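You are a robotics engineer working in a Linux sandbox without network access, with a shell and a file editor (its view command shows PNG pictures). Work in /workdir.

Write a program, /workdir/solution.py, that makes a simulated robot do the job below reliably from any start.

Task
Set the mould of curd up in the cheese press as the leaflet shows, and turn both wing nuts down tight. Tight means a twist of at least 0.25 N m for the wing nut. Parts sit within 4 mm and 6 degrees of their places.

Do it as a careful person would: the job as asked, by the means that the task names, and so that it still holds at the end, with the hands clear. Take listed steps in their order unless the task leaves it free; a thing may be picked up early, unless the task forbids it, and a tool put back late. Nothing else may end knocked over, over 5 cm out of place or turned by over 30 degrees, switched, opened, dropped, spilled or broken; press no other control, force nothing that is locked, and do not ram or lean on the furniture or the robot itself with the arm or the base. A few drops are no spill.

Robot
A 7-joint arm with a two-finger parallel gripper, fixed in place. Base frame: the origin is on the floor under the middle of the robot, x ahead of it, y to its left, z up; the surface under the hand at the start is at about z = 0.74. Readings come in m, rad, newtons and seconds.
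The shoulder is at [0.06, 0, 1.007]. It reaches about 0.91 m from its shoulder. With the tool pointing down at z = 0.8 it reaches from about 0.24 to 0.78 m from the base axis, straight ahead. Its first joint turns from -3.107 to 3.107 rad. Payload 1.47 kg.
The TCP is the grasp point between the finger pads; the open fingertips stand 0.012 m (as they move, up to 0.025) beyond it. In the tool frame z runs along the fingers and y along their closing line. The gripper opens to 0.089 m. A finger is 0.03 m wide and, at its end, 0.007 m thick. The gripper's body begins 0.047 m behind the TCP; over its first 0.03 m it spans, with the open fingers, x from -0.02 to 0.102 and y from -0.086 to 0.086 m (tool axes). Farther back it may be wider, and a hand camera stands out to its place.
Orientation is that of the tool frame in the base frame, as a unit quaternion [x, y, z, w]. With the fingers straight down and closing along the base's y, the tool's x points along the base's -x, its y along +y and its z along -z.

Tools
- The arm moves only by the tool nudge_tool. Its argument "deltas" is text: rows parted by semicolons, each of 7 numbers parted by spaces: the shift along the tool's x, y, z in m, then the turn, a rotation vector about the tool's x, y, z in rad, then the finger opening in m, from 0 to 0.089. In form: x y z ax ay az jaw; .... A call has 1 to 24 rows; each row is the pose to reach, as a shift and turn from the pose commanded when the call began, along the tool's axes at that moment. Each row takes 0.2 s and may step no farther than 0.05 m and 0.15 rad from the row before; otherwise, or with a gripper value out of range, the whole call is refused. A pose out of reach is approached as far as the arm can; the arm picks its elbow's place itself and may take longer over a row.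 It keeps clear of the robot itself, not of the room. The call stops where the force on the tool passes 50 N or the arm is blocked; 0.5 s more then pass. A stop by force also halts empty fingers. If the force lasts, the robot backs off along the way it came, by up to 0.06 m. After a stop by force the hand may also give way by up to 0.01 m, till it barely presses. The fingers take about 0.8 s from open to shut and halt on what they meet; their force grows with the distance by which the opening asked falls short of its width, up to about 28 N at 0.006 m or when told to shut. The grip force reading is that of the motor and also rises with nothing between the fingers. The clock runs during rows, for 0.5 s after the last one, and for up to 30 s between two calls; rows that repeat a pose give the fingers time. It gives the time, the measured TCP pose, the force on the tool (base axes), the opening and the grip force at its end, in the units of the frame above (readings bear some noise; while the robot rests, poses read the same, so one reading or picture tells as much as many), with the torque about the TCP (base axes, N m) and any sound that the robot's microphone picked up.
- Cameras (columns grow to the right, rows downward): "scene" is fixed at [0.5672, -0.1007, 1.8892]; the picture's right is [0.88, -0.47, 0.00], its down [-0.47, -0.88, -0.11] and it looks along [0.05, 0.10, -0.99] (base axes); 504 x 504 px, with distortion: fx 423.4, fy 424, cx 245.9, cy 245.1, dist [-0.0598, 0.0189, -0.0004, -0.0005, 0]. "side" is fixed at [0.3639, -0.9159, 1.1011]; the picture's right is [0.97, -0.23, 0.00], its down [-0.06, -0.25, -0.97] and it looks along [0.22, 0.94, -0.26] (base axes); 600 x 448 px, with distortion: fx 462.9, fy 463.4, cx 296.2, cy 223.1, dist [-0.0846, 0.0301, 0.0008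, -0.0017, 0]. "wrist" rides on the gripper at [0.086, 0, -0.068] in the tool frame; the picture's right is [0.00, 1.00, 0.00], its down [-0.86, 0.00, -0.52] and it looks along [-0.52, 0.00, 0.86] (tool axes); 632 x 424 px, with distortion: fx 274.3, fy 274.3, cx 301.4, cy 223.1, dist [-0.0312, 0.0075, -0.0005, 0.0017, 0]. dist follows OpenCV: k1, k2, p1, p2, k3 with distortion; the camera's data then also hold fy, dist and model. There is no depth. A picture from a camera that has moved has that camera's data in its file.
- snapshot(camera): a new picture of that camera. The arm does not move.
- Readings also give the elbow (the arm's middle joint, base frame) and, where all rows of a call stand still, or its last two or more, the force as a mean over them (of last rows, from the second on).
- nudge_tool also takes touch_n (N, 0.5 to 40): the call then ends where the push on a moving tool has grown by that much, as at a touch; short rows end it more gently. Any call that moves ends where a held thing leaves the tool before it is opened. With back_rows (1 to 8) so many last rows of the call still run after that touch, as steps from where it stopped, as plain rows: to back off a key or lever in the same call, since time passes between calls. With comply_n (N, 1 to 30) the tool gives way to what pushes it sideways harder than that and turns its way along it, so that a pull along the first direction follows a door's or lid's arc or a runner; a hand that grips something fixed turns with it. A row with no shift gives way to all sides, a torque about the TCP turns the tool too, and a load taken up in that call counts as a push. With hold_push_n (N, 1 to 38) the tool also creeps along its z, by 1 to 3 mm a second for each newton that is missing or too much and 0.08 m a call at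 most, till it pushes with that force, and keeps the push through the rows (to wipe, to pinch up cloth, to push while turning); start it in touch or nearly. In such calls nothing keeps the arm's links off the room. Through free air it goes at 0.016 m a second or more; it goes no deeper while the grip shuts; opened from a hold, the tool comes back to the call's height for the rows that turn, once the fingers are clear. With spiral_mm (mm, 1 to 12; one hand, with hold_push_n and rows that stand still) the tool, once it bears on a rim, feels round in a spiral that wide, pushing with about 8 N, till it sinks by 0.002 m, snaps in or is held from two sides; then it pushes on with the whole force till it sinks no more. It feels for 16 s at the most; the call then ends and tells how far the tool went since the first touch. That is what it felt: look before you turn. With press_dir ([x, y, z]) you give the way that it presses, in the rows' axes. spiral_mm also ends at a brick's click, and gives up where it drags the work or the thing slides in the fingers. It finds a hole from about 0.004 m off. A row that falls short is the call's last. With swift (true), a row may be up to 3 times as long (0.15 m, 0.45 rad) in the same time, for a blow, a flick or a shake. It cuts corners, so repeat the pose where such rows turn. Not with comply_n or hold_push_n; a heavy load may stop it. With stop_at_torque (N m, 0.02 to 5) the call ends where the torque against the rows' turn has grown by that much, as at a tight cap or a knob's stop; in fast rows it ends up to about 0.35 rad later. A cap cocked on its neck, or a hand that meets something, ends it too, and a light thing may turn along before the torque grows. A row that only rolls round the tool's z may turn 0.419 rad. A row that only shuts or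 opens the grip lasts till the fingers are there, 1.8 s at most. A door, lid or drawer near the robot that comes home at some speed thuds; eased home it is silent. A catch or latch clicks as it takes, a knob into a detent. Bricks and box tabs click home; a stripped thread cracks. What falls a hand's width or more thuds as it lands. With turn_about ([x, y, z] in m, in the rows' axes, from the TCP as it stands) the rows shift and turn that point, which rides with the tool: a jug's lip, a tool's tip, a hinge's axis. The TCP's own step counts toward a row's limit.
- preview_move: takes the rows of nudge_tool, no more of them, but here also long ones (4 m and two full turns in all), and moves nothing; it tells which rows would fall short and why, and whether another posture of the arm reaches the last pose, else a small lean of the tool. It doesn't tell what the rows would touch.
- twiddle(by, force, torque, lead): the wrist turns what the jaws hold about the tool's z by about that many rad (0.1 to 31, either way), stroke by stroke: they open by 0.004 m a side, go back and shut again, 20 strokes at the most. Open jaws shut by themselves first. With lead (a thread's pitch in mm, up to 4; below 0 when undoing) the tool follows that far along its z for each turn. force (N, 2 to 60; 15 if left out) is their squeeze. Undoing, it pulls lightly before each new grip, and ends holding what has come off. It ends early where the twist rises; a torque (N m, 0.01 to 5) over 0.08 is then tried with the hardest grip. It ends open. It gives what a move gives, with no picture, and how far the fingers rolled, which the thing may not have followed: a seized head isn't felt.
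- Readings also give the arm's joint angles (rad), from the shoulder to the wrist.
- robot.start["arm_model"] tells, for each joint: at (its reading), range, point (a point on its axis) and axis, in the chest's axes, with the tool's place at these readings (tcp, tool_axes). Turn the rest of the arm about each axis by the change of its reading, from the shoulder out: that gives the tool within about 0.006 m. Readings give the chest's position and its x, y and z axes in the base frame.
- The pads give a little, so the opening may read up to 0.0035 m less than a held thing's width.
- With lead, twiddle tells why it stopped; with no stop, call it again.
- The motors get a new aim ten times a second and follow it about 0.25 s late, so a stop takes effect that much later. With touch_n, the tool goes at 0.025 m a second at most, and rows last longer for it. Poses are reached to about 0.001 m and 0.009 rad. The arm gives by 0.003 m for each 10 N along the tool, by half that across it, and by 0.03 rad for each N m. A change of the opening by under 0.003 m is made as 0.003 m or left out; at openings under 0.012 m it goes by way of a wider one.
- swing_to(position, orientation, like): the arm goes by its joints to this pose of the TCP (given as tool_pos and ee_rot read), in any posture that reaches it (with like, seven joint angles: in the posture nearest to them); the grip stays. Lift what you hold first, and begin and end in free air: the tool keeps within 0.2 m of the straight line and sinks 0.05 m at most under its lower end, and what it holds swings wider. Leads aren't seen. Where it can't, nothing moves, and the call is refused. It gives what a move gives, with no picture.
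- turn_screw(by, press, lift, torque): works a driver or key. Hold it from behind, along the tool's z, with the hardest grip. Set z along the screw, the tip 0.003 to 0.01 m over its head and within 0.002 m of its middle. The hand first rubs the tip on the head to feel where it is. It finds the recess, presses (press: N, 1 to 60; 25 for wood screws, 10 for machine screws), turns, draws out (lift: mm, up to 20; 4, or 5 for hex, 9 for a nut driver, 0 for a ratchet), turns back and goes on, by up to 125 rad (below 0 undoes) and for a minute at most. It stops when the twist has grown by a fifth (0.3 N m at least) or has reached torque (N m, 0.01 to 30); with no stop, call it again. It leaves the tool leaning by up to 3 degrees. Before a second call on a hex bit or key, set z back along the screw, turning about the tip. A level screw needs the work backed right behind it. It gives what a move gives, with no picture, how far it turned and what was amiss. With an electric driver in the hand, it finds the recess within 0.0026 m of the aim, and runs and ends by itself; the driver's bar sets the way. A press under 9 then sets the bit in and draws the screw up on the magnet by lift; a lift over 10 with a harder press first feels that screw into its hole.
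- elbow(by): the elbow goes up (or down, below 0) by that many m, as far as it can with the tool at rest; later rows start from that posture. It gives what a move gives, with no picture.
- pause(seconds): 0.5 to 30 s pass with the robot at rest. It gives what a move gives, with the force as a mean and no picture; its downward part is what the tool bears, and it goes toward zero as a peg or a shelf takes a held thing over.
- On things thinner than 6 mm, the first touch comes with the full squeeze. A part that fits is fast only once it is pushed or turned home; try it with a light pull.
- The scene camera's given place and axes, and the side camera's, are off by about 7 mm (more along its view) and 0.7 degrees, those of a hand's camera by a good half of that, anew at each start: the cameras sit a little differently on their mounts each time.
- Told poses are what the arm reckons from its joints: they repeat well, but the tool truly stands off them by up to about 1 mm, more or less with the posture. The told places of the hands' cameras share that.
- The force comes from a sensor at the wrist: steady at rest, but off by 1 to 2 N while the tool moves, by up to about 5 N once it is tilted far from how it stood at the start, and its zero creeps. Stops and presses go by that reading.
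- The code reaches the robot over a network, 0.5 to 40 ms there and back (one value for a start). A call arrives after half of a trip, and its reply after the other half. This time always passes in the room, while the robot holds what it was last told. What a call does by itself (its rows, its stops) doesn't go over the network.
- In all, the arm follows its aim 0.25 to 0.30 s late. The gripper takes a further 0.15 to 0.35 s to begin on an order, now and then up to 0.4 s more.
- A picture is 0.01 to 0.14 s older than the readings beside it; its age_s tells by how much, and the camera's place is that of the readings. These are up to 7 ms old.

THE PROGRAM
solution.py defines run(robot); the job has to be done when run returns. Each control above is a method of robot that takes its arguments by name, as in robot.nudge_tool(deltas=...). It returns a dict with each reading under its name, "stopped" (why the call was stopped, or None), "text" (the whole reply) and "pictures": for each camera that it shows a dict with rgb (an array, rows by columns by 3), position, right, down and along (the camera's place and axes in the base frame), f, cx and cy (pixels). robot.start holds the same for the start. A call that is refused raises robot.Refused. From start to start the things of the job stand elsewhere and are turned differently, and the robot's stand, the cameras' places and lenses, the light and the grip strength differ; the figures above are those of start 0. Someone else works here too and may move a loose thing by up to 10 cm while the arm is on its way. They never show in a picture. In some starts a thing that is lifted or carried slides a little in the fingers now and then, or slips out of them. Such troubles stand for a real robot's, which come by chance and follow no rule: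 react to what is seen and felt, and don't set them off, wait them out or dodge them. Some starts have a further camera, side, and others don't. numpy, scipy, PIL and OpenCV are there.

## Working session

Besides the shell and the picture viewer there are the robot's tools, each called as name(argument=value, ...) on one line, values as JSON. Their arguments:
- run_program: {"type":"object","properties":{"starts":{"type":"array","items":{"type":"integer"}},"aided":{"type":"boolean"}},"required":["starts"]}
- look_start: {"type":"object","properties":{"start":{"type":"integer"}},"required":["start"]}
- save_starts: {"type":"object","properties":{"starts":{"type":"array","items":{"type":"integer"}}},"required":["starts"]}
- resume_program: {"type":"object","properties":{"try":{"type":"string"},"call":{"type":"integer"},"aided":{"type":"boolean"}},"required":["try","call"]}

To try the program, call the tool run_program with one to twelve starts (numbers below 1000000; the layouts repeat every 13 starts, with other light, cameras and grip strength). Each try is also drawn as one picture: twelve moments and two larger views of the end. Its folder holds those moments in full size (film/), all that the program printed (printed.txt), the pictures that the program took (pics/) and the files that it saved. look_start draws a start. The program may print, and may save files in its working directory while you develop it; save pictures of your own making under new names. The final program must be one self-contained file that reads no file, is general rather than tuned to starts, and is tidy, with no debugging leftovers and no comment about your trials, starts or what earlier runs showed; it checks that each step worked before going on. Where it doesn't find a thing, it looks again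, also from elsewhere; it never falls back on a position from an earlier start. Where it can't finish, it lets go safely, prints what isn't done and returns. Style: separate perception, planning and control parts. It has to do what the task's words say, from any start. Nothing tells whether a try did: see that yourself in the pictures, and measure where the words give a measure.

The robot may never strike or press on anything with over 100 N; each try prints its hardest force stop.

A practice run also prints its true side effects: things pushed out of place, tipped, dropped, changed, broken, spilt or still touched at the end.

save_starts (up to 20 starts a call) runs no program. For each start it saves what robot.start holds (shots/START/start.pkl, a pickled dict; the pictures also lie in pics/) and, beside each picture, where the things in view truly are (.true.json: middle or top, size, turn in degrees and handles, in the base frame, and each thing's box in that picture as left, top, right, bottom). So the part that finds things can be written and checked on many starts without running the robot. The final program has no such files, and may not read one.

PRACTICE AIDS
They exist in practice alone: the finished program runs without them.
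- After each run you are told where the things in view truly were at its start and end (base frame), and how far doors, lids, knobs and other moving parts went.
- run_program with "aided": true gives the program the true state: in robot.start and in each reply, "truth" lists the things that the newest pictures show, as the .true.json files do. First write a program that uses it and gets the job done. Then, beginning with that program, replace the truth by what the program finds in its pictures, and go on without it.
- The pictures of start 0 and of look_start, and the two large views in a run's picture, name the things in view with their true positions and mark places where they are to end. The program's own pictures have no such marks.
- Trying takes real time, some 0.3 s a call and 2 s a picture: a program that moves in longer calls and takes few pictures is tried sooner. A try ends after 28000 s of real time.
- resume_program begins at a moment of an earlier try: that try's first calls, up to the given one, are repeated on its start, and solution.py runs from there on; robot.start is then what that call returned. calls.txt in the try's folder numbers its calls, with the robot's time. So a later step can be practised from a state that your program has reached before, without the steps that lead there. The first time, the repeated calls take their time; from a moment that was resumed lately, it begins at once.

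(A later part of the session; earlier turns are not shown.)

```bash
cd /workdir/dev; cat src/50_arm.py src/60_skills.py x1.py dbg.py lg.sh mkres.py show.py lib.py
```

```text
# ======================================================================================
# Control: moves
# ======================================================================================

class Mishap(Exception):
    """A step has gone wrong and may be tried again."""


class Arm:
    """Moves the tool to poses in the base frame and keeps the newest readings."""
    MOST_ROWS = 24

    def __init__(self, robot):
        self.robot, self.reach = robot, Reach(robot.start)
        self.opening = WIDE_OPEN
        self._note(robot.start)

    def _note(self, reply, aim=None):
        """Takes a call's readings. The aim is the commanded pose, from which rows count."""
        self.tool = pose(reply["tool_pos"], Rotation.from_quat(reply["ee_rot"]).as_rotvec())
        self.force, self.moment = np.array(reply["force"]), np.array(reply["moment"])
        self.gap, self.joints = reply["finger_gap"], np.array(reply["joint angles"])
        stopped = reply["stopped"]
        if aim is not None and not stopped and not self.near(aim, 0.006, 0.03):
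            stopped = "it fell short"
        self.aim = self.tool if aim is None or stopped else aim
        return stopped

    def near(self, target, shift, turn):
        miss = inverse(self.tool) @ target
        return length(miss[:3, 3]) < shift and length(turn_of(miss)) < turn

    def follow(self, poses, **options):
        """Goes through the poses, one row each. Gives the reason if it was stopped."""
        for first in range(0, len(poses), self.MOST_ROWS):
            targets = poses[first:first + self.MOST_ROWS]
            steps = [inverse(self.aim) @ target for target in targets]
            rows = [[*step[:3, 3], *turn_of(step), self.opening] for step in steps]
            text = "; ".join(" ".join(f"{value:.5f}" for value in row) for row in rows)
            if stopped := self._note(self.robot.nudge_tool(deltas=text, **options), targets[-1]):
                return stopped
        return None

    def go(self, *waypoints, stride=0.035, turn=0.12):
        if stopped := self.follow(self.reach.through(self.aim, waypoints, stride, turn)):
            raise Mishap(f"the arm was stopped on its way ({stopped})")

    def settle(self, target):
        """Goes to a pose nearby as exactly as the joints allow."""
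        self.go(target, stride=0.01)
        for _ in range(3):
            if not self.near(target, 0.5 * MM, 0.005):
                miss = inverse(target) @ self.tool
                self.aim = target @ pose(miss[:3, 3] / 2, turn_of(miss) / 2)
                self.follow([target])

    def lower(self, stages, force):
        """Goes straight down by (depth, stride) stages. Tells whether it met something."""
        poses, depth = [], 0.0
        for end, stride in stages:
            if end > depth:
                poses += [raised(self.aim, -way) for way in spaced(depth, end, stride)[1:]]
                depth = end
        return self.follow(poses, touch_n=force) is not None

    def bear_down(self, poses, force, **options):
        """Goes through the poses while it pushes down with the force."""
        stopped = self.follow(poses, hold_push_n=force, press_dir=(-self.aim[2, :3]).tolist(), **options)
        self.aim = raised(self.aim, self.tool[2, 3] - self.aim[2, 3])
        return stopped

    def lift(self, height, stride=0.015):
        return self.follow([raised(self.aim, way) for way in spaced(0, height, stride)[1:]])

    def set_jaws(self, opening):
        if opening != self.opening:
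            self.opening = opening
            self.follow([self.aim])

    def swing(self, target):
        """Goes to a pose in free air by the joints, and ends with the elbow up."""
        like = [self.reach.bearing(target[:3, 3]), 0.3, 0, 1.6, 0, 1.2, -self.reach.attitude(target)[1]]
        self._note(self.robot.swing_to(position=target[:3, 3].tolist(), like=[float(angle) for angle in like],
                                       orientation=Rotation.from_matrix(target[:3, :3]).as_quat().tolist()))

    def picture(self):
        return Picture(self.robot.snapshot(camera="wrist")["pictures"]["wrist"], self.tool, self.gap)


# ======================================================================================
# Control: skills
# ======================================================================================

TABLE = 0.74
STOCK = {BOARD: 1, TRAY: 1, BAR: 2, MOULD: 1, FOLLOWER: 1, BLOCK: 1, CUP: 1, LEAFLET: 1}
SMALL_STOCK = {WASHER: 2, NUT: 2, SPRING: 2}


class Worker:
    def __init__(self, robot):
        self.arm, self.eye = Arm(robot), Eye()
        self.scene = Scene(self.eye, TABLE)
        self.planner = Planner(self.arm.reach, self.scene)
        self.load = None        # the held thing, in the tool's frame

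    def travel(self, target):
        target = self.planner.within_reach(target)
        way = self.planner.path(self.arm.tool, target, self.arm.gap, self.load)
        self.arm.go(*way, stride=0.025 if self.load else 0.035)

    def overview(self, bearing):
        place = self.arm.reach.shoulder * [1, 1, 0] + 0.52 * heading(bearing) + (TABLE + 0.35) * UP
        return tool_pose(place, bearing, 25 * DEG)

    def look_at(self, place, height):
        bearing = self.arm.reach.bearing(place)
        spot = np.array([place[0], place[1], self.scene.table + height]) - 0.06 * heading(bearing)
        self.travel(tool_pose(spot, bearing, 25 * DEG))
        return self.arm.picture()

    def survey(self):
        arm, scene = self.arm, self.scene
        bearings = sorted(np.array([-28, 8, 40]) * DEG, reverse=arm.tool[1, 3] > 0)
        arm.lift(max(TABLE + 0.36 - arm.tool[2, 3], 0.0), stride=0.03) if False else None
        arm.follow([raised(arm.tool, h) for h in spaced(0, max(TABLE + 0.36 - arm.tool[2, 3], 0), 0.03)[1:]])
        arm.swing(self.overview(bearings[0]))
        wide = [arm.picture()]
        for bearing in bearings[1:]:
            arm.go(self.overview(bearing))
            wide.append(arm.picture())
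        self.eye.align_on_fingers(wide)
        middle = np.array([0.6, 0.05, TABLE])
        press = self.eye.search(PRESS, wide, middle, 0.4)[0][0]
        close = []
        for azimuth in (100, 0, -100):
            view = tool_pose(apply(press, (0, -0.03, 0.3)), arm.reach.bearing(press[:3, 3]) + azimuth * DEG)
            arm.go(self.planner.within_reach(view))
            close.append(arm.picture())
        press, share = self.eye.calibrate(press, wide + close)
        scene.press, scene.table = Thing(PRESS, press), press[2, 3]
        for shape, count in STOCK.items():
            scene.discover(shape, wide, middle, 0.6, count)
        board = scene.stock(BOARD)[0]
        near = [self.look_at(board.place, 0.16)]
        for shape, count in SMALL_STOCK.items():
            scene.discover(shape, near, board.place, 0.2, count)

    def pick(self, thing, grip, seat, entry):
        arm, scene = self.arm, self.scene
        lift = lift_for(thing.shape)
        for _ in range(3):
            grasp = self.planner.grasp(thing, grip, seat, entry)
            if grasp is None:
                raise Mishap(f"there is no way to grip the {thing.shape.name}")
            planned = thing.pose
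            self.travel(raised(grasp.tool(thing.pose, grasp.turn), lift))
            arm.set_jaws(grip.opening)
            picture = arm.picture()
            scene.refresh(picture)
            if not scene.confirm(thing, [picture]):
                raise Mishap(f"the {thing.shape.name} is no longer where it was")
            if length(thing.place - planned[:3, 3]) < 0.006 and abs(wrap(yaw_of(thing.pose) - yaw_of(planned))) < 0.15:
                break
        target = grasp.tool(thing.pose, grasp.turn)
        arm.settle(raised(target, lift - 0.03))
        if arm.lower([(lift - 0.035, 5 * MM), (lift - 0.03, MM)], force=6):
            raise Mishap(f"the fingers met something at the {thing.shape.name}")
        arm.settle(target)
        arm.set_jaws(grip.width - 0.008)
        if not grip.width - 0.005 < arm.gap < grip.width + 0.002:
            raise Mishap(f"the fingers did not close on the {thing.shape.name}")
        picture = arm.picture()
        scene.confirm(thing, [picture])
        self.load = Thing(thing.shape, inverse(arm.tool) @ thing.pose @ pose(turn=grasp.turn * UP))
        self.gripped = picture
        scene.loose.remove(thing)
        arm.lift(lift)
        return grasp

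    def line_up(self, step, turn):
        arm, scene = self.arm, self.scene

        def aim(height):
            seat, entry = seat_of(step, scene.press)
            return raised(seat, entry + height) @ pose(turn=turn * UP) @ inverse(self.load.pose)

        self.travel(aim(self.planner.HOVER))
        picture = arm.picture()
        before, _ = self.eye.in_hand(step.shape, self.load.pose, self.gripped)
        now, share = self.eye.in_hand(step.shape, self.load.pose, picture)
        scene.confirm_press(picture, [Thing(step.shape, arm.tool @ self.load.pose)])
        arm.settle(aim(3 * MM))

    def seat(self, step):
        arm, scene, grip = self.arm, self.scene, GRIPS[step.shape]
        seat, entry = seat_of(step, scene.press)
        thing = min(scene.stock(step.shape), key=lambda thing: length(thing.place[:2]))
        grasp = self.pick(thing, grip, seat, entry)
        self.line_up(step, grasp.seat_turn)
        depth = entry + 3 * MM
        touched = arm.lower([(min(8 * MM, depth), MM), (depth - step.slack, 4 * MM),
                             (depth + (0.5 * MM if step.mouth is None else step.slack + 2 * MM), MM)], force=4)
        if touched and (arm.tool @ self.load.pose)[2, 3] > seat[2, 3] + step.slack:
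            down = arm.tool[:3, :3].T @ -UP
            arm.follow([arm.tool] * 3, hold_push_n=3, spiral_mm=2, press_dir=down.tolist())
        part = Thing(step.shape, arm.tool @ self.load.pose)
        if abs(part.place[2] - seat[2, 3]) > step.slack:
            raise Mishap(f"the {step.shape.name} did not go down to its seat")
        arm.set_jaws(grip.opening)
        self.load = None
        arm.lift(lift_for(step.shape))
        part.pose = pose(part.place, yaw_of(part.pose) * UP)
        scene.seated.append(part)
        step.part = part
        picture = arm.picture()
        scene.confirm_press(picture)
        scene.confirm(part, [picture])


def run(robot):
    worker = Worker(robot)
    worker.survey()
    parts, nuts = leaflet_steps()
    worker.steps = parts, nuts
    for step in parts:
        worker.seat(step)
def go_on(w,robot):
    parts,nuts=w.steps; _S['v']=0
    w.seat(parts[-1])
    arm=w.arm; g=GRIPS[NUT]; sc=w.scene; top=sc.press.place[2]+ROD_TOP; PITCH=0.0015
    def tr():
        p=arm.picture(); _log('TRUTH',[(t['name'][-4:],t['centre'][2],t['tilt']) for t in _S['truth'] if t['name'] in('wing nut','press bar','thrust washer','mould follower','press spring')]); return p
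    hold=g.hold(0,0,0,0)
    def at(st,roll,dz=0):
        p=apply(sc.press.pose,(*st.at,0)); p[2]=st.part.place[2]+dz
        return pose(p,(arm.reach.bearing(p)+roll)*UP)@inverse(hold)
    def roll_of(st): return wrap(yaw_of(st.part.pose)-arm.reach.bearing(st.part.place)-0.83,np.pi)+0.83
    def strokes(st,n,step):
        for k in range(n):
            r0=roll_of(st); r=arm.reach.attitude(arm.aim)[1]
            arm.follow([at(st,x) for x in spaced(r,r0,0.14)[1:]]); f0=arm.force; m0=arm.moment[2]; e=(arm.tool-arm.aim)[:3,3]*1e3
            arm.set_jaws(0.013); f1=arm.force-f0
            if abs(arm.gap-0.021)>0.004: raise Mishap('gap')
            s=arm.follow([at(st,x,(x-r0)/2/np.pi*PITCH) for x in spaced(r0,-np.pi/2,step)[1:]],stop_at_torque=0.35)
            done=r0-arm.reach.attitude(arm.tool)[1]; f2=arm.force-f0
            st.part.pose=moved(st.part.pose,-done/2/np.pi*PITCH*UP,-done*UP)
            _log('STROKE',st.at,'z',round((st.part.place[2]+0.0135)*1e3,1),'turned',round(done,2),'e',e,'M',round(arm.moment[2]-m0,2),'F',f1,f2,s and s[:50])
            arm.set_jaws(0.064)
            if length(f2[:2])>6: raise Mishap('side')
            if s: break
        arm.lift(0.03); sc.confirm_press(tr()); return s
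    for st in nuts:
        seat,entry=seat_of(st,sc.press)
        th=min(sc.stock(NUT),key=lambda t:length(t.place[:2]))
        gr=w.pick(th,g,seat,entry)
        w.line_up(st,arm.reach.bearing(seat[:3,3])+1.57-yaw_of(seat))
        if not arm.lower([(0.01,0.0005)],4): raise Mishap('no rod')
        _log('STROKE touch',((arm.tool@w.load.pose)[2,3]-top)*1e3,arm.force)
        arm.bear_down([arm.aim@pose(turn=(0,0,x)) for x in spaced(0,np.pi,0.14)[1:]],3)
        _log('STROKE first',((arm.tool@w.load.pose)[2,3]-top)*1e3,arm.force)
        if not arm.follow([raised(arm.aim,0.0005*i) for i in range(1,12)],touch_n=6): raise Mishap('loose')
        st.part=Thing(NUT,arm.tool@w.load.pose); sc.seated.append(st.part); w.load=None
        arm.set_jaws(0.064)
        strokes(st,7,0.14)
        _STATES.append(_state(w))
    todo=list(nuts)
    for r in range(5):
        for st in list(todo):
            w.travel(at(st,roll_of(st),0.03)); arm.settle(at(st,roll_of(st)))
            if strokes(st,2,0.14): todo.remove(st)


# ---------------- debugging hooks (dev only) ----------------
import pickle as _pk, time as _tm, traceback as _tb, os as _os
np.set_printoptions(precision=1, suppress=True, linewidth=200)
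_LOG=[]; _PICS=[]; _S={'n':0,'truth':None,'t0':_tm.time(),'w':None}
def _log(*a):
    with open('log.txt','a') as f: f.write(f"[{_S['n']}] "+' '.join(str(x) for x in a)+'\n')
def _p(M): return f"{M[:3,3]*1e3} r{turn_of(M)/DEG}"
_TN={'cheese press base':'press','cheese mould':'mould','mould follower':'follower','press spring':'spring','thrust washer':'washer'}
def _terr(shape,P):
    T=[t for t in (_S['truth'] or []) if _TN.get(t['name'],t['name'])==shape.name and 'centre' in t]
    if not T: return ''
    c=apply(P,(shape.bounds.low+shape.bounds.high)/2)
    t=min(T,key=lambda t:length(c-t['centre']))
    return f" err{(c-t['centre'])*1e3}"+(f" yaw {wrap(yaw_of(P)-t['yaw']*DEG,shape.period)/DEG:.1f}" if shape.period and 'yaw' in t else '')
class _Robot:
    def __init__(s,r): s._r=r; s.start=r.start; s.Refused=r.Refused
    def __getattr__(s,name):
        def f(**k):
            _S['n']+=1
            try: o=getattr(s._r,name)(**k)
            except s._r.Refused as e: _log('REFUSED',name,e,str(k)[:200]); raise
            if name=='snapshot':
                _S['truth']=o.get('truth'); w=_S['w']
                d=dict(o['pictures'][k['camera']]); d['rgb']=cv2.imencode('.png',d['rgb'])[1]
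                _PICS.append(dict(n=_S['n'],data=d,tool=w.arm.tool,gap=w.arm.gap,truth=o.get('truth'),corr=w.eye.correction,
                    things=[(t.shape.name,t.pose.copy()) for t in w.scene.things()],load=w.load and (w.load.shape.name,w.load.pose.copy())))
                _log('pic',len(_PICS)-1)
            else:
                d=k.get('deltas','').split(';'); kk={a:b for a,b in k.items() if a not in('deltas','position','orientation','like')}
                snd=[l for l in o['text'].split('\n') if 'sound' in l.lower() or 'heard' in l.lower()]
                _log('   ',name[:5],len(d),kk or '','->',np.array(o['tool_pos'])*1e3,'F',np.array(o['force']),'M',np.array(o['moment'])*100,'gap',round(o['finger_gap']*1e3,1),'t',round(o['clock']),
                     'J',np.array(o['joint angles']),('STOP '+o['stopped'][:60]) if o['stopped'] else '',*snd)
                if 'hold_push_n' in k or name=='twiddle' or 'stop_at_torque' in k and _S.get('v'): _log('      TEXT',o['text'][:_S.get('v',200)].replace('\n',' | '))
            return o
        return f
def _wrap(cls,name,after=None,before=None):
    if not hasattr(cls,name): return
    g=getattr(cls,name)
    def f(self,*a,**k):
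        b=before(self,*a,**k) if before else None
        t=_tm.process_time(); r=g(self,*a,**k)
        if after: after(self,r,b,_tm.process_time()-t,*a,**k)
        return r
    setattr(cls,name,f)
_wrap(Worker,'__init__',before=lambda s,r:_S.update(w=s))
_wrap(Eye,'measure',after=lambda s,r,b,t,*a,**k:_S.update(share=r[1]))
_wrap(Eye,'calibrate',after=lambda s,r,b,t,*a:_log('calibrate',_p(s.correction),round(r[1],2),_terr(PRESS,r[0])))
_wrap(Eye,'in_hand',after=lambda s,r,b,t,shape,hold,pic,*a:_log('in_hand',shape.name,'d',(r[0]-hold)[:3,3]*1e3,turn_of(r[0]@inverse(hold))/DEG,round(r[1],2),_terr(shape,pic.tool@r[0])))
_wrap(Scene,'discover',after=lambda s,r,b,t,shape,*a:_log('discover',shape.name,[f'{x.place*1e3}{_terr(shape,x.pose)}' for x in s.stock(shape)],f'{t:.1f}s'))
_wrap(Scene,'confirm',before=lambda s,th,*a,**k:th.pose.copy(),after=lambda s,r,b,t,th,*a,**k:_log('confirm',th.shape.name,r,round(_S['share'],2),'d',(th.pose-b)[:3,3]*1e3,_terr(th.shape,th.pose)))
_wrap(Scene,'confirm_press',before=lambda s,*a:s.press.pose.copy(),after=lambda s,r,b,t,*a:_log('press',r,round(_S['share'],2),'d',(s.press.pose-b)[:3,3]*1e3,f'{wrap(yaw_of(s.press.pose)-yaw_of(b))/DEG:.2f}',_terr(PRESS,s.press.pose)))
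_wrap(Scene,'refresh',before=lambda s,*a,**k:{t:t.place.copy() for t in s.loose},after=lambda s,r,b,t,*a,**k:_log('refresh',[(x.shape.name,(x.place-b[x])*1e3) for x in s.loose if x in b and length(x.place-b[x])>0.003],f'{t:.1f}s'))
_wrap(Planner,'grasp',after=lambda s,r,b,t,th,*a:_log('grasp',th.shape.name,r and f"tilt {np.arccos(-r.hold[2,2])/DEG:.0f} roll {s.reach.attitude(r.tool(th.pose,r.turn))[1]:.1f} -> {s.reach.attitude(r.tool(a[1],r.seat_turn))[1]:.1f} room {s.room(raised(r.tool(th.pose,r.turn),.004),a[0].opening,s.scene.things(th)):.2f} {s.room(raised(r.tool(a[1],r.seat_turn),.004),a[0].opening,s.scene.things(th)):.2f}",f'{t:.1f}s'))
_wrap(Planner,'path',after=lambda s,r,b,t,st,en,gap,load=None:_log('path',r and [(x[:3,3]*1e3).round() for x in r],r and 'room %.2f'%min(s.room(x,gap,s.scene.things(),load) for x in s.reach.through(st,r,0.015,0.15)),f'{t:.1f}s'))
def _state(w):
    steps=[x for l in w.steps for x in l] if isinstance(w.steps,tuple) else w.steps
    return dict(n=_S['n'],corr=w.eye.correction,table=w.scene.table,press=w.scene.press.pose,loose=[(t.shape.name,t.pose) for t in w.scene.loose],
                parts=[x.part and x.part.pose for x in steps],opening=w.arm.opening)
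_STATES=[]
_wrap(Worker,'seat',before=lambda s,st,*a:(_log('=====',st.shape.name),_STATES.append(_state(s))),after=lambda s,r,b,t,st,*a:(_log('seated',st.shape.name,st.part and _p(inverse(s.scene.press.pose)@st.part.pose)),_STATES.append(_state(s))))
_SH={s.name:s for s in (PRESS,LEAFLET,BOARD,CUP,TRAY,MOULD,FOLLOWER,BLOCK,BAR,SPRING,WASHER,NUT)}
def _restore(robot,path,n):
    st=_pk.loads(path)
    w=Worker(robot); w.eye.correction=st['corr']; w.scene.table=st['table']; w.scene.press=Thing(PRESS,st['press']); w.arm.opening=st['opening']
    w.scene.loose=[Thing(_SH[a],b) for a,b in st['loose']]; w.steps=leaflet_steps(); _S['n']=n
    for x,p in zip([x for l in w.steps for x in l],st['parts']):
        if p is not None: x.part=Thing(x.shape,p); w.scene.seated.append(x.part)
    return w
_mi=Mishap.__init__
Mishap.__init__=lambda s,*a:(_log('MISHAP',*a),_mi(s,*a))[1]
_run=run
def run(robot):
    try: _run(_Robot(robot))
    except Exception as e: _log(_tb.format_exc()); print('EXC',repr(e))
    finally:
        _log('cpu',round(_tm.process_time()),'real',round(_tm.time()-_S['t0'])); _pk.dump((_PICS,_STATES),open('rec.pkl','wb'))
_wrap(Arm,'settle',after=lambda s,r,b,t,tg:_log('settled',_p(inverse(s.tool)@tg)))
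#!/bin/bash
# lg.sh run [from-pattern] : condensed log
sed -n "/${2:-=====}/,\$p" /workdir/runs/$1/log.txt | grep -v ' pic \|path\|refresh \[\]\|elbow\|settled\|^  \|^Trace' | grep -v 'nudge [0-9]*  ->.*\] $' | sed 's/ J \[[^]]*\]//; s/stopped in row/row/; s/: the force on the tool changed.*/ touch/' | cut -c1-${3:-150}
# mkres.py run call script : builds a solution that resumes at a saved state
import pickle,sys,subprocess
run,n,script=sys.argv[1],int(sys.argv[2]),sys.argv[3]
import os
p=f'/workdir/runs/{run}/rec.pkl'
st=[x for x in pickle.load(open(p if os.path.exists(p) else f'data/{run}/rec.pkl','rb'))[1] if x['n']==n][-1]
open('/tmp/res.py','w').write(f"\n_ST={pickle.dumps(st)!r}\ndef _run(robot):\n    w=_restore(robot,_ST,{n}); go_on(w,robot)\n"+open(script).read())
subprocess.run(['./build.sh','dbg.py','/tmp/res.py'])
# show.py run scale cols idx... : overlay of believed things
from lib import *
R=rec(sys.argv[1]); sc=float(sys.argv[2]); ims=[]
for i in sys.argv[4:]:
    bare=i.endswith('b'); i=int(i.rstrip('b'))
    eye,pic,things,load=unpack(R[i])
    im=draw(eye,pic,[] if bare else things,sc)
    if load and not bare: draw(eye,pic,[load],sc,im,(0,255,0))
    cv2.putText(im,str(i),(5,25),0,0.9,(0,255,255),2); ims.append(im)
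sheet(ims,'/workdir/view/a.png',cols=int(sys.argv[3]))
import pickle,sys,cv2,numpy as np,time
import sol
from sol import *
from sheet import sheet
np.set_printoptions(precision=2,suppress=True,linewidth=170)
STARTS=[0,1,3,4,5,6,7,8,10,11,12]
NAMES={'cheese press base':PRESS,'whey cup':CUP,'whey tray':TRAY,'cheese mould':MOULD,'mould follower':FOLLOWER,'pusher block':BLOCK,'press bar':BAR,'press spring':SPRING,'thrust washer':WASHER,'wing nut':NUT,'peg board':BOARD,'leaflet':LEAFLET}
def true_pose(t):
    s=NAMES[t['name']]; z=0.748 if s in (SPRING,WASHER,NUT) else 0.74
    P=pose([*t['centre'][:2],z],t['yaw']*DEG*UP)
    dy={PRESS:0.03,TRAY:0.013,LEAFLET:-0.095}.get(s,0)
    return P@pose([0,dy,0])
def load(s):
    T,out=pickle.load(open(f'/workdir/dev/data/005_start{s}/rec.pkl','rb'))
    things=[Thing(NAMES[k],true_pose(t)) for k,v in T.items() for t in v]
    return things,[Picture(o[1],o[2],o[3]) for o in out]
def draw(eye,pic,things,scale=2,im=None,col=(0,0,255)):
    if im is None: im=cv2.resize(np.uint8(np.clip(pic.rgb[...,::-1],0,255)),None,fx=scale,fy=scale,interpolation=cv2.INTER_CUBIC)
    back=inverse(eye.camera(pic))
    for t in things:
        tc=back@t.pose; e=t.shape.edges(inverse(tc)[:3,3]); e=e[~t.shape.hides(e[:,:3],inverse(tc)[:3,3])]
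        p=apply(tc,e[:,:3]); p=p[p[:,2]>0.02]
        for u in (pic.project(p)+0.5)*scale-0.5:
            if abs(u).max()<5000: cv2.circle(im,(int(round(u[0]*16)),int(round(u[1]*16))),12,col,-1,cv2.LINE_AA,4)
    return im
SH={s.name:s for s in vars(sol).values() if isinstance(s,Shape)}
def rec(run):
    import os,shutil
    p=f'/workdir/dev/data/{run}/rec.pkl'
    if not os.path.exists(p):
        os.makedirs(os.path.dirname(p),exist_ok=True); shutil.copy(f'/workdir/runs/{run}/rec.pkl',p); shutil.copy(f'/workdir/runs/{run}/log.txt',os.path.dirname(p))
    return pickle.load(open(p,'rb'))[0]
def unpack(r):
    d=dict(r['data']); d['rgb']=cv2.imdecode(d['rgb'],1)
    pic=Picture(d,r['tool'],r['gap']); eye=Eye(); eye.correction=r['corr']
    things=[Thing(SH[a],b) for a,b in r['things']]
    load=r['load'] and Thing(SH[r['load'][0]],r['tool']@r['load'][1])
    return eye,pic,things,load
```

View /workdir/start0/pics/000_scene.png

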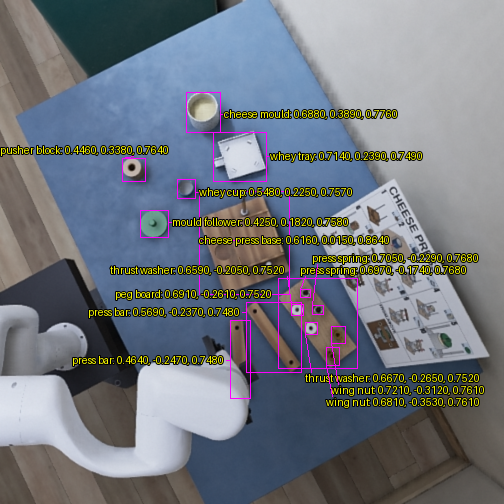

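View /workdir/start0/pics/000_side.png

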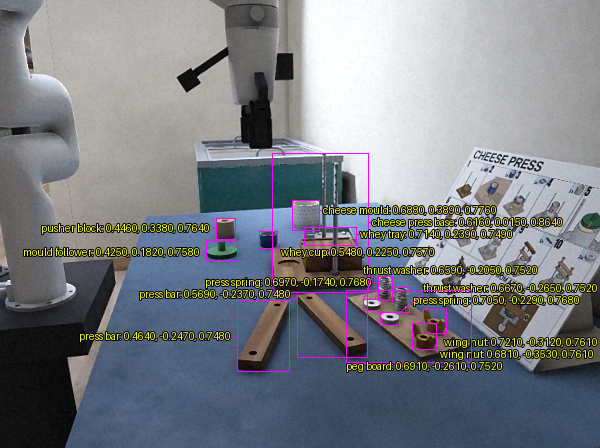

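```bash
cd /workdir; ls runs dev dev/data shots | head -120; cat dev/e7.py; cat runs/011_start5/printed.txt | head -40; ls runs/011_start5
```

```text
dev:
ba.py
build.sh
cam.py
data
dbg.py
dims.py
e1.py
e2.py
e3.py
e4.py
e5.py
e6.py
e7.py
lg.sh
lib.py
lib0.py
m1.py
m2.py
m3.py
mkres.py
mos.py
old_models_param.py
rect.py
sheet.py
show.py
sol.py
src
t1.py
t2.py
t3.py
t4.py
v1.py
x0.npy
x1.py

dev/data:
004_start0
005_start0
005_start1
005_start10
005_start11
005_start12
005_start3
005_start4
005_start5
005_start6
005_start7
005_start8
006_start0
007_start1
007_start5
008_start0
008_start1
008_start5
009_start5
cal005.pkl

runs:
002_start0
003_start0
004_start0
005_start0
005_start1
005_start10
005_start11
005_start12
005_start2
005_start3
005_start4
005_start5
005_start6
005_start7
005_start8
006_start0
007_start1
007_start5
008_start0
008_start1
008_start5
009_start5
010_start5
011_start5

shots:
0
1
10
11
12
2
3
4
5
6
7
8
9
# offline planning over all layouts
from lib import *
import glob,json
def world(s):
    st=pickle.load(open(f'/workdir/shots/{s}/start.pkl','rb'))
    if s in STARTS: things=load(s)[0]
    else:
        T={}
        for f in glob.glob(f'/workdir/shots/{s}/**/*.true.json',recursive=True):
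            d=json.load(open(f)); d=d['things'] if isinstance(d,dict) else d
            for t in d: T[(t['name'],tuple(t['centre']))]=t
        things=[Thing(NAMES[t['name']],true_pose(t)) for t in T.values() if t['name'] in NAMES]
    sc=Scene(Eye(),0.74); sc.press=[t for t in things if t.shape is PRESS][0]; sc.loose=[t for t in things if t.shape is not PRESS]
    return Planner(Reach(st),sc),sc
if __name__=='__main__':
  for s in map(int,sys.argv[1:]):
    pl,sc=world(s); parts,nuts=leaflet_steps(); cur=None; print('start',s,len(sc.loose))
    for st in parts+nuts:
        seat,entry=seat_of(st,sc.press); g=GRIPS[st.shape]
        if not sc.stock(st.shape): print('  missing',st.shape.name); st.part=Thing(st.shape,seat); sc.seated.append(st.part); continue
        th=min(sc.stock(st.shape),key=lambda t:length(t.place[:2])); t0=time.time()
        r=pl.grasp(th,g,seat,entry); t1=time.time()
        msg=f'  {st.shape.name:12s} '
        if r:
            a,b=r.tool(th.pose,r.turn),r.tool(seat,r.seat_turn); o=sc.things(th)
            msg+=f"tilt {np.arccos(-r.hold[2,2])/DEG:2.0f} roll {pl.reach.attitude(a)[1]:4.1f} {pl.reach.attitude(b)[1]:4.1f} spare {pl.reach.spare(a)*1e3:3.0f} {pl.reach.spare(raised(b,entry))*1e3:3.0f} room {pl.room(raised(a,.004),g.opening,o):.2f} {pl.room(raised(b,.004),g.opening,o):.2f} {t1-t0:.1f}s"
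            h=raised(a,lift_for(st.shape)); L=Thing(st.shape,r.hold); e=pl.within_reach(raised(b,entry+0.025))
            for k,(p,q,gap,load_) in enumerate([(cur,h,g.opening,None),(h,e,g.width,L)]):
                if k: sc.loose.remove(th)
                if p is None: continue
                t0=time.time(); w=pl.path(p,q,gap,load_)
                msg+=f" | path {length(np.diff([x[:3,3] for x in (p,*w)],axis=0)).sum():.2f} z{max(x[2,3] for x in w):.2f} room {min(pl.room(x,gap,sc.things(),load_) for x in pl.reach.through(p,w,0.01,0.1)):.2f} {time.time()-t0:.1f}s"
            cur=raised(b,lift_for(st.shape))
        else: msg+='NO GRASP'; sc.loose.remove(th)
        print(msg); st.part=Thing(st.shape,seat); sc.seated.append(st.part)
calls.txt
film
film.png
log.txt
pics
printed.txt
rec.pkl
solution.py
```

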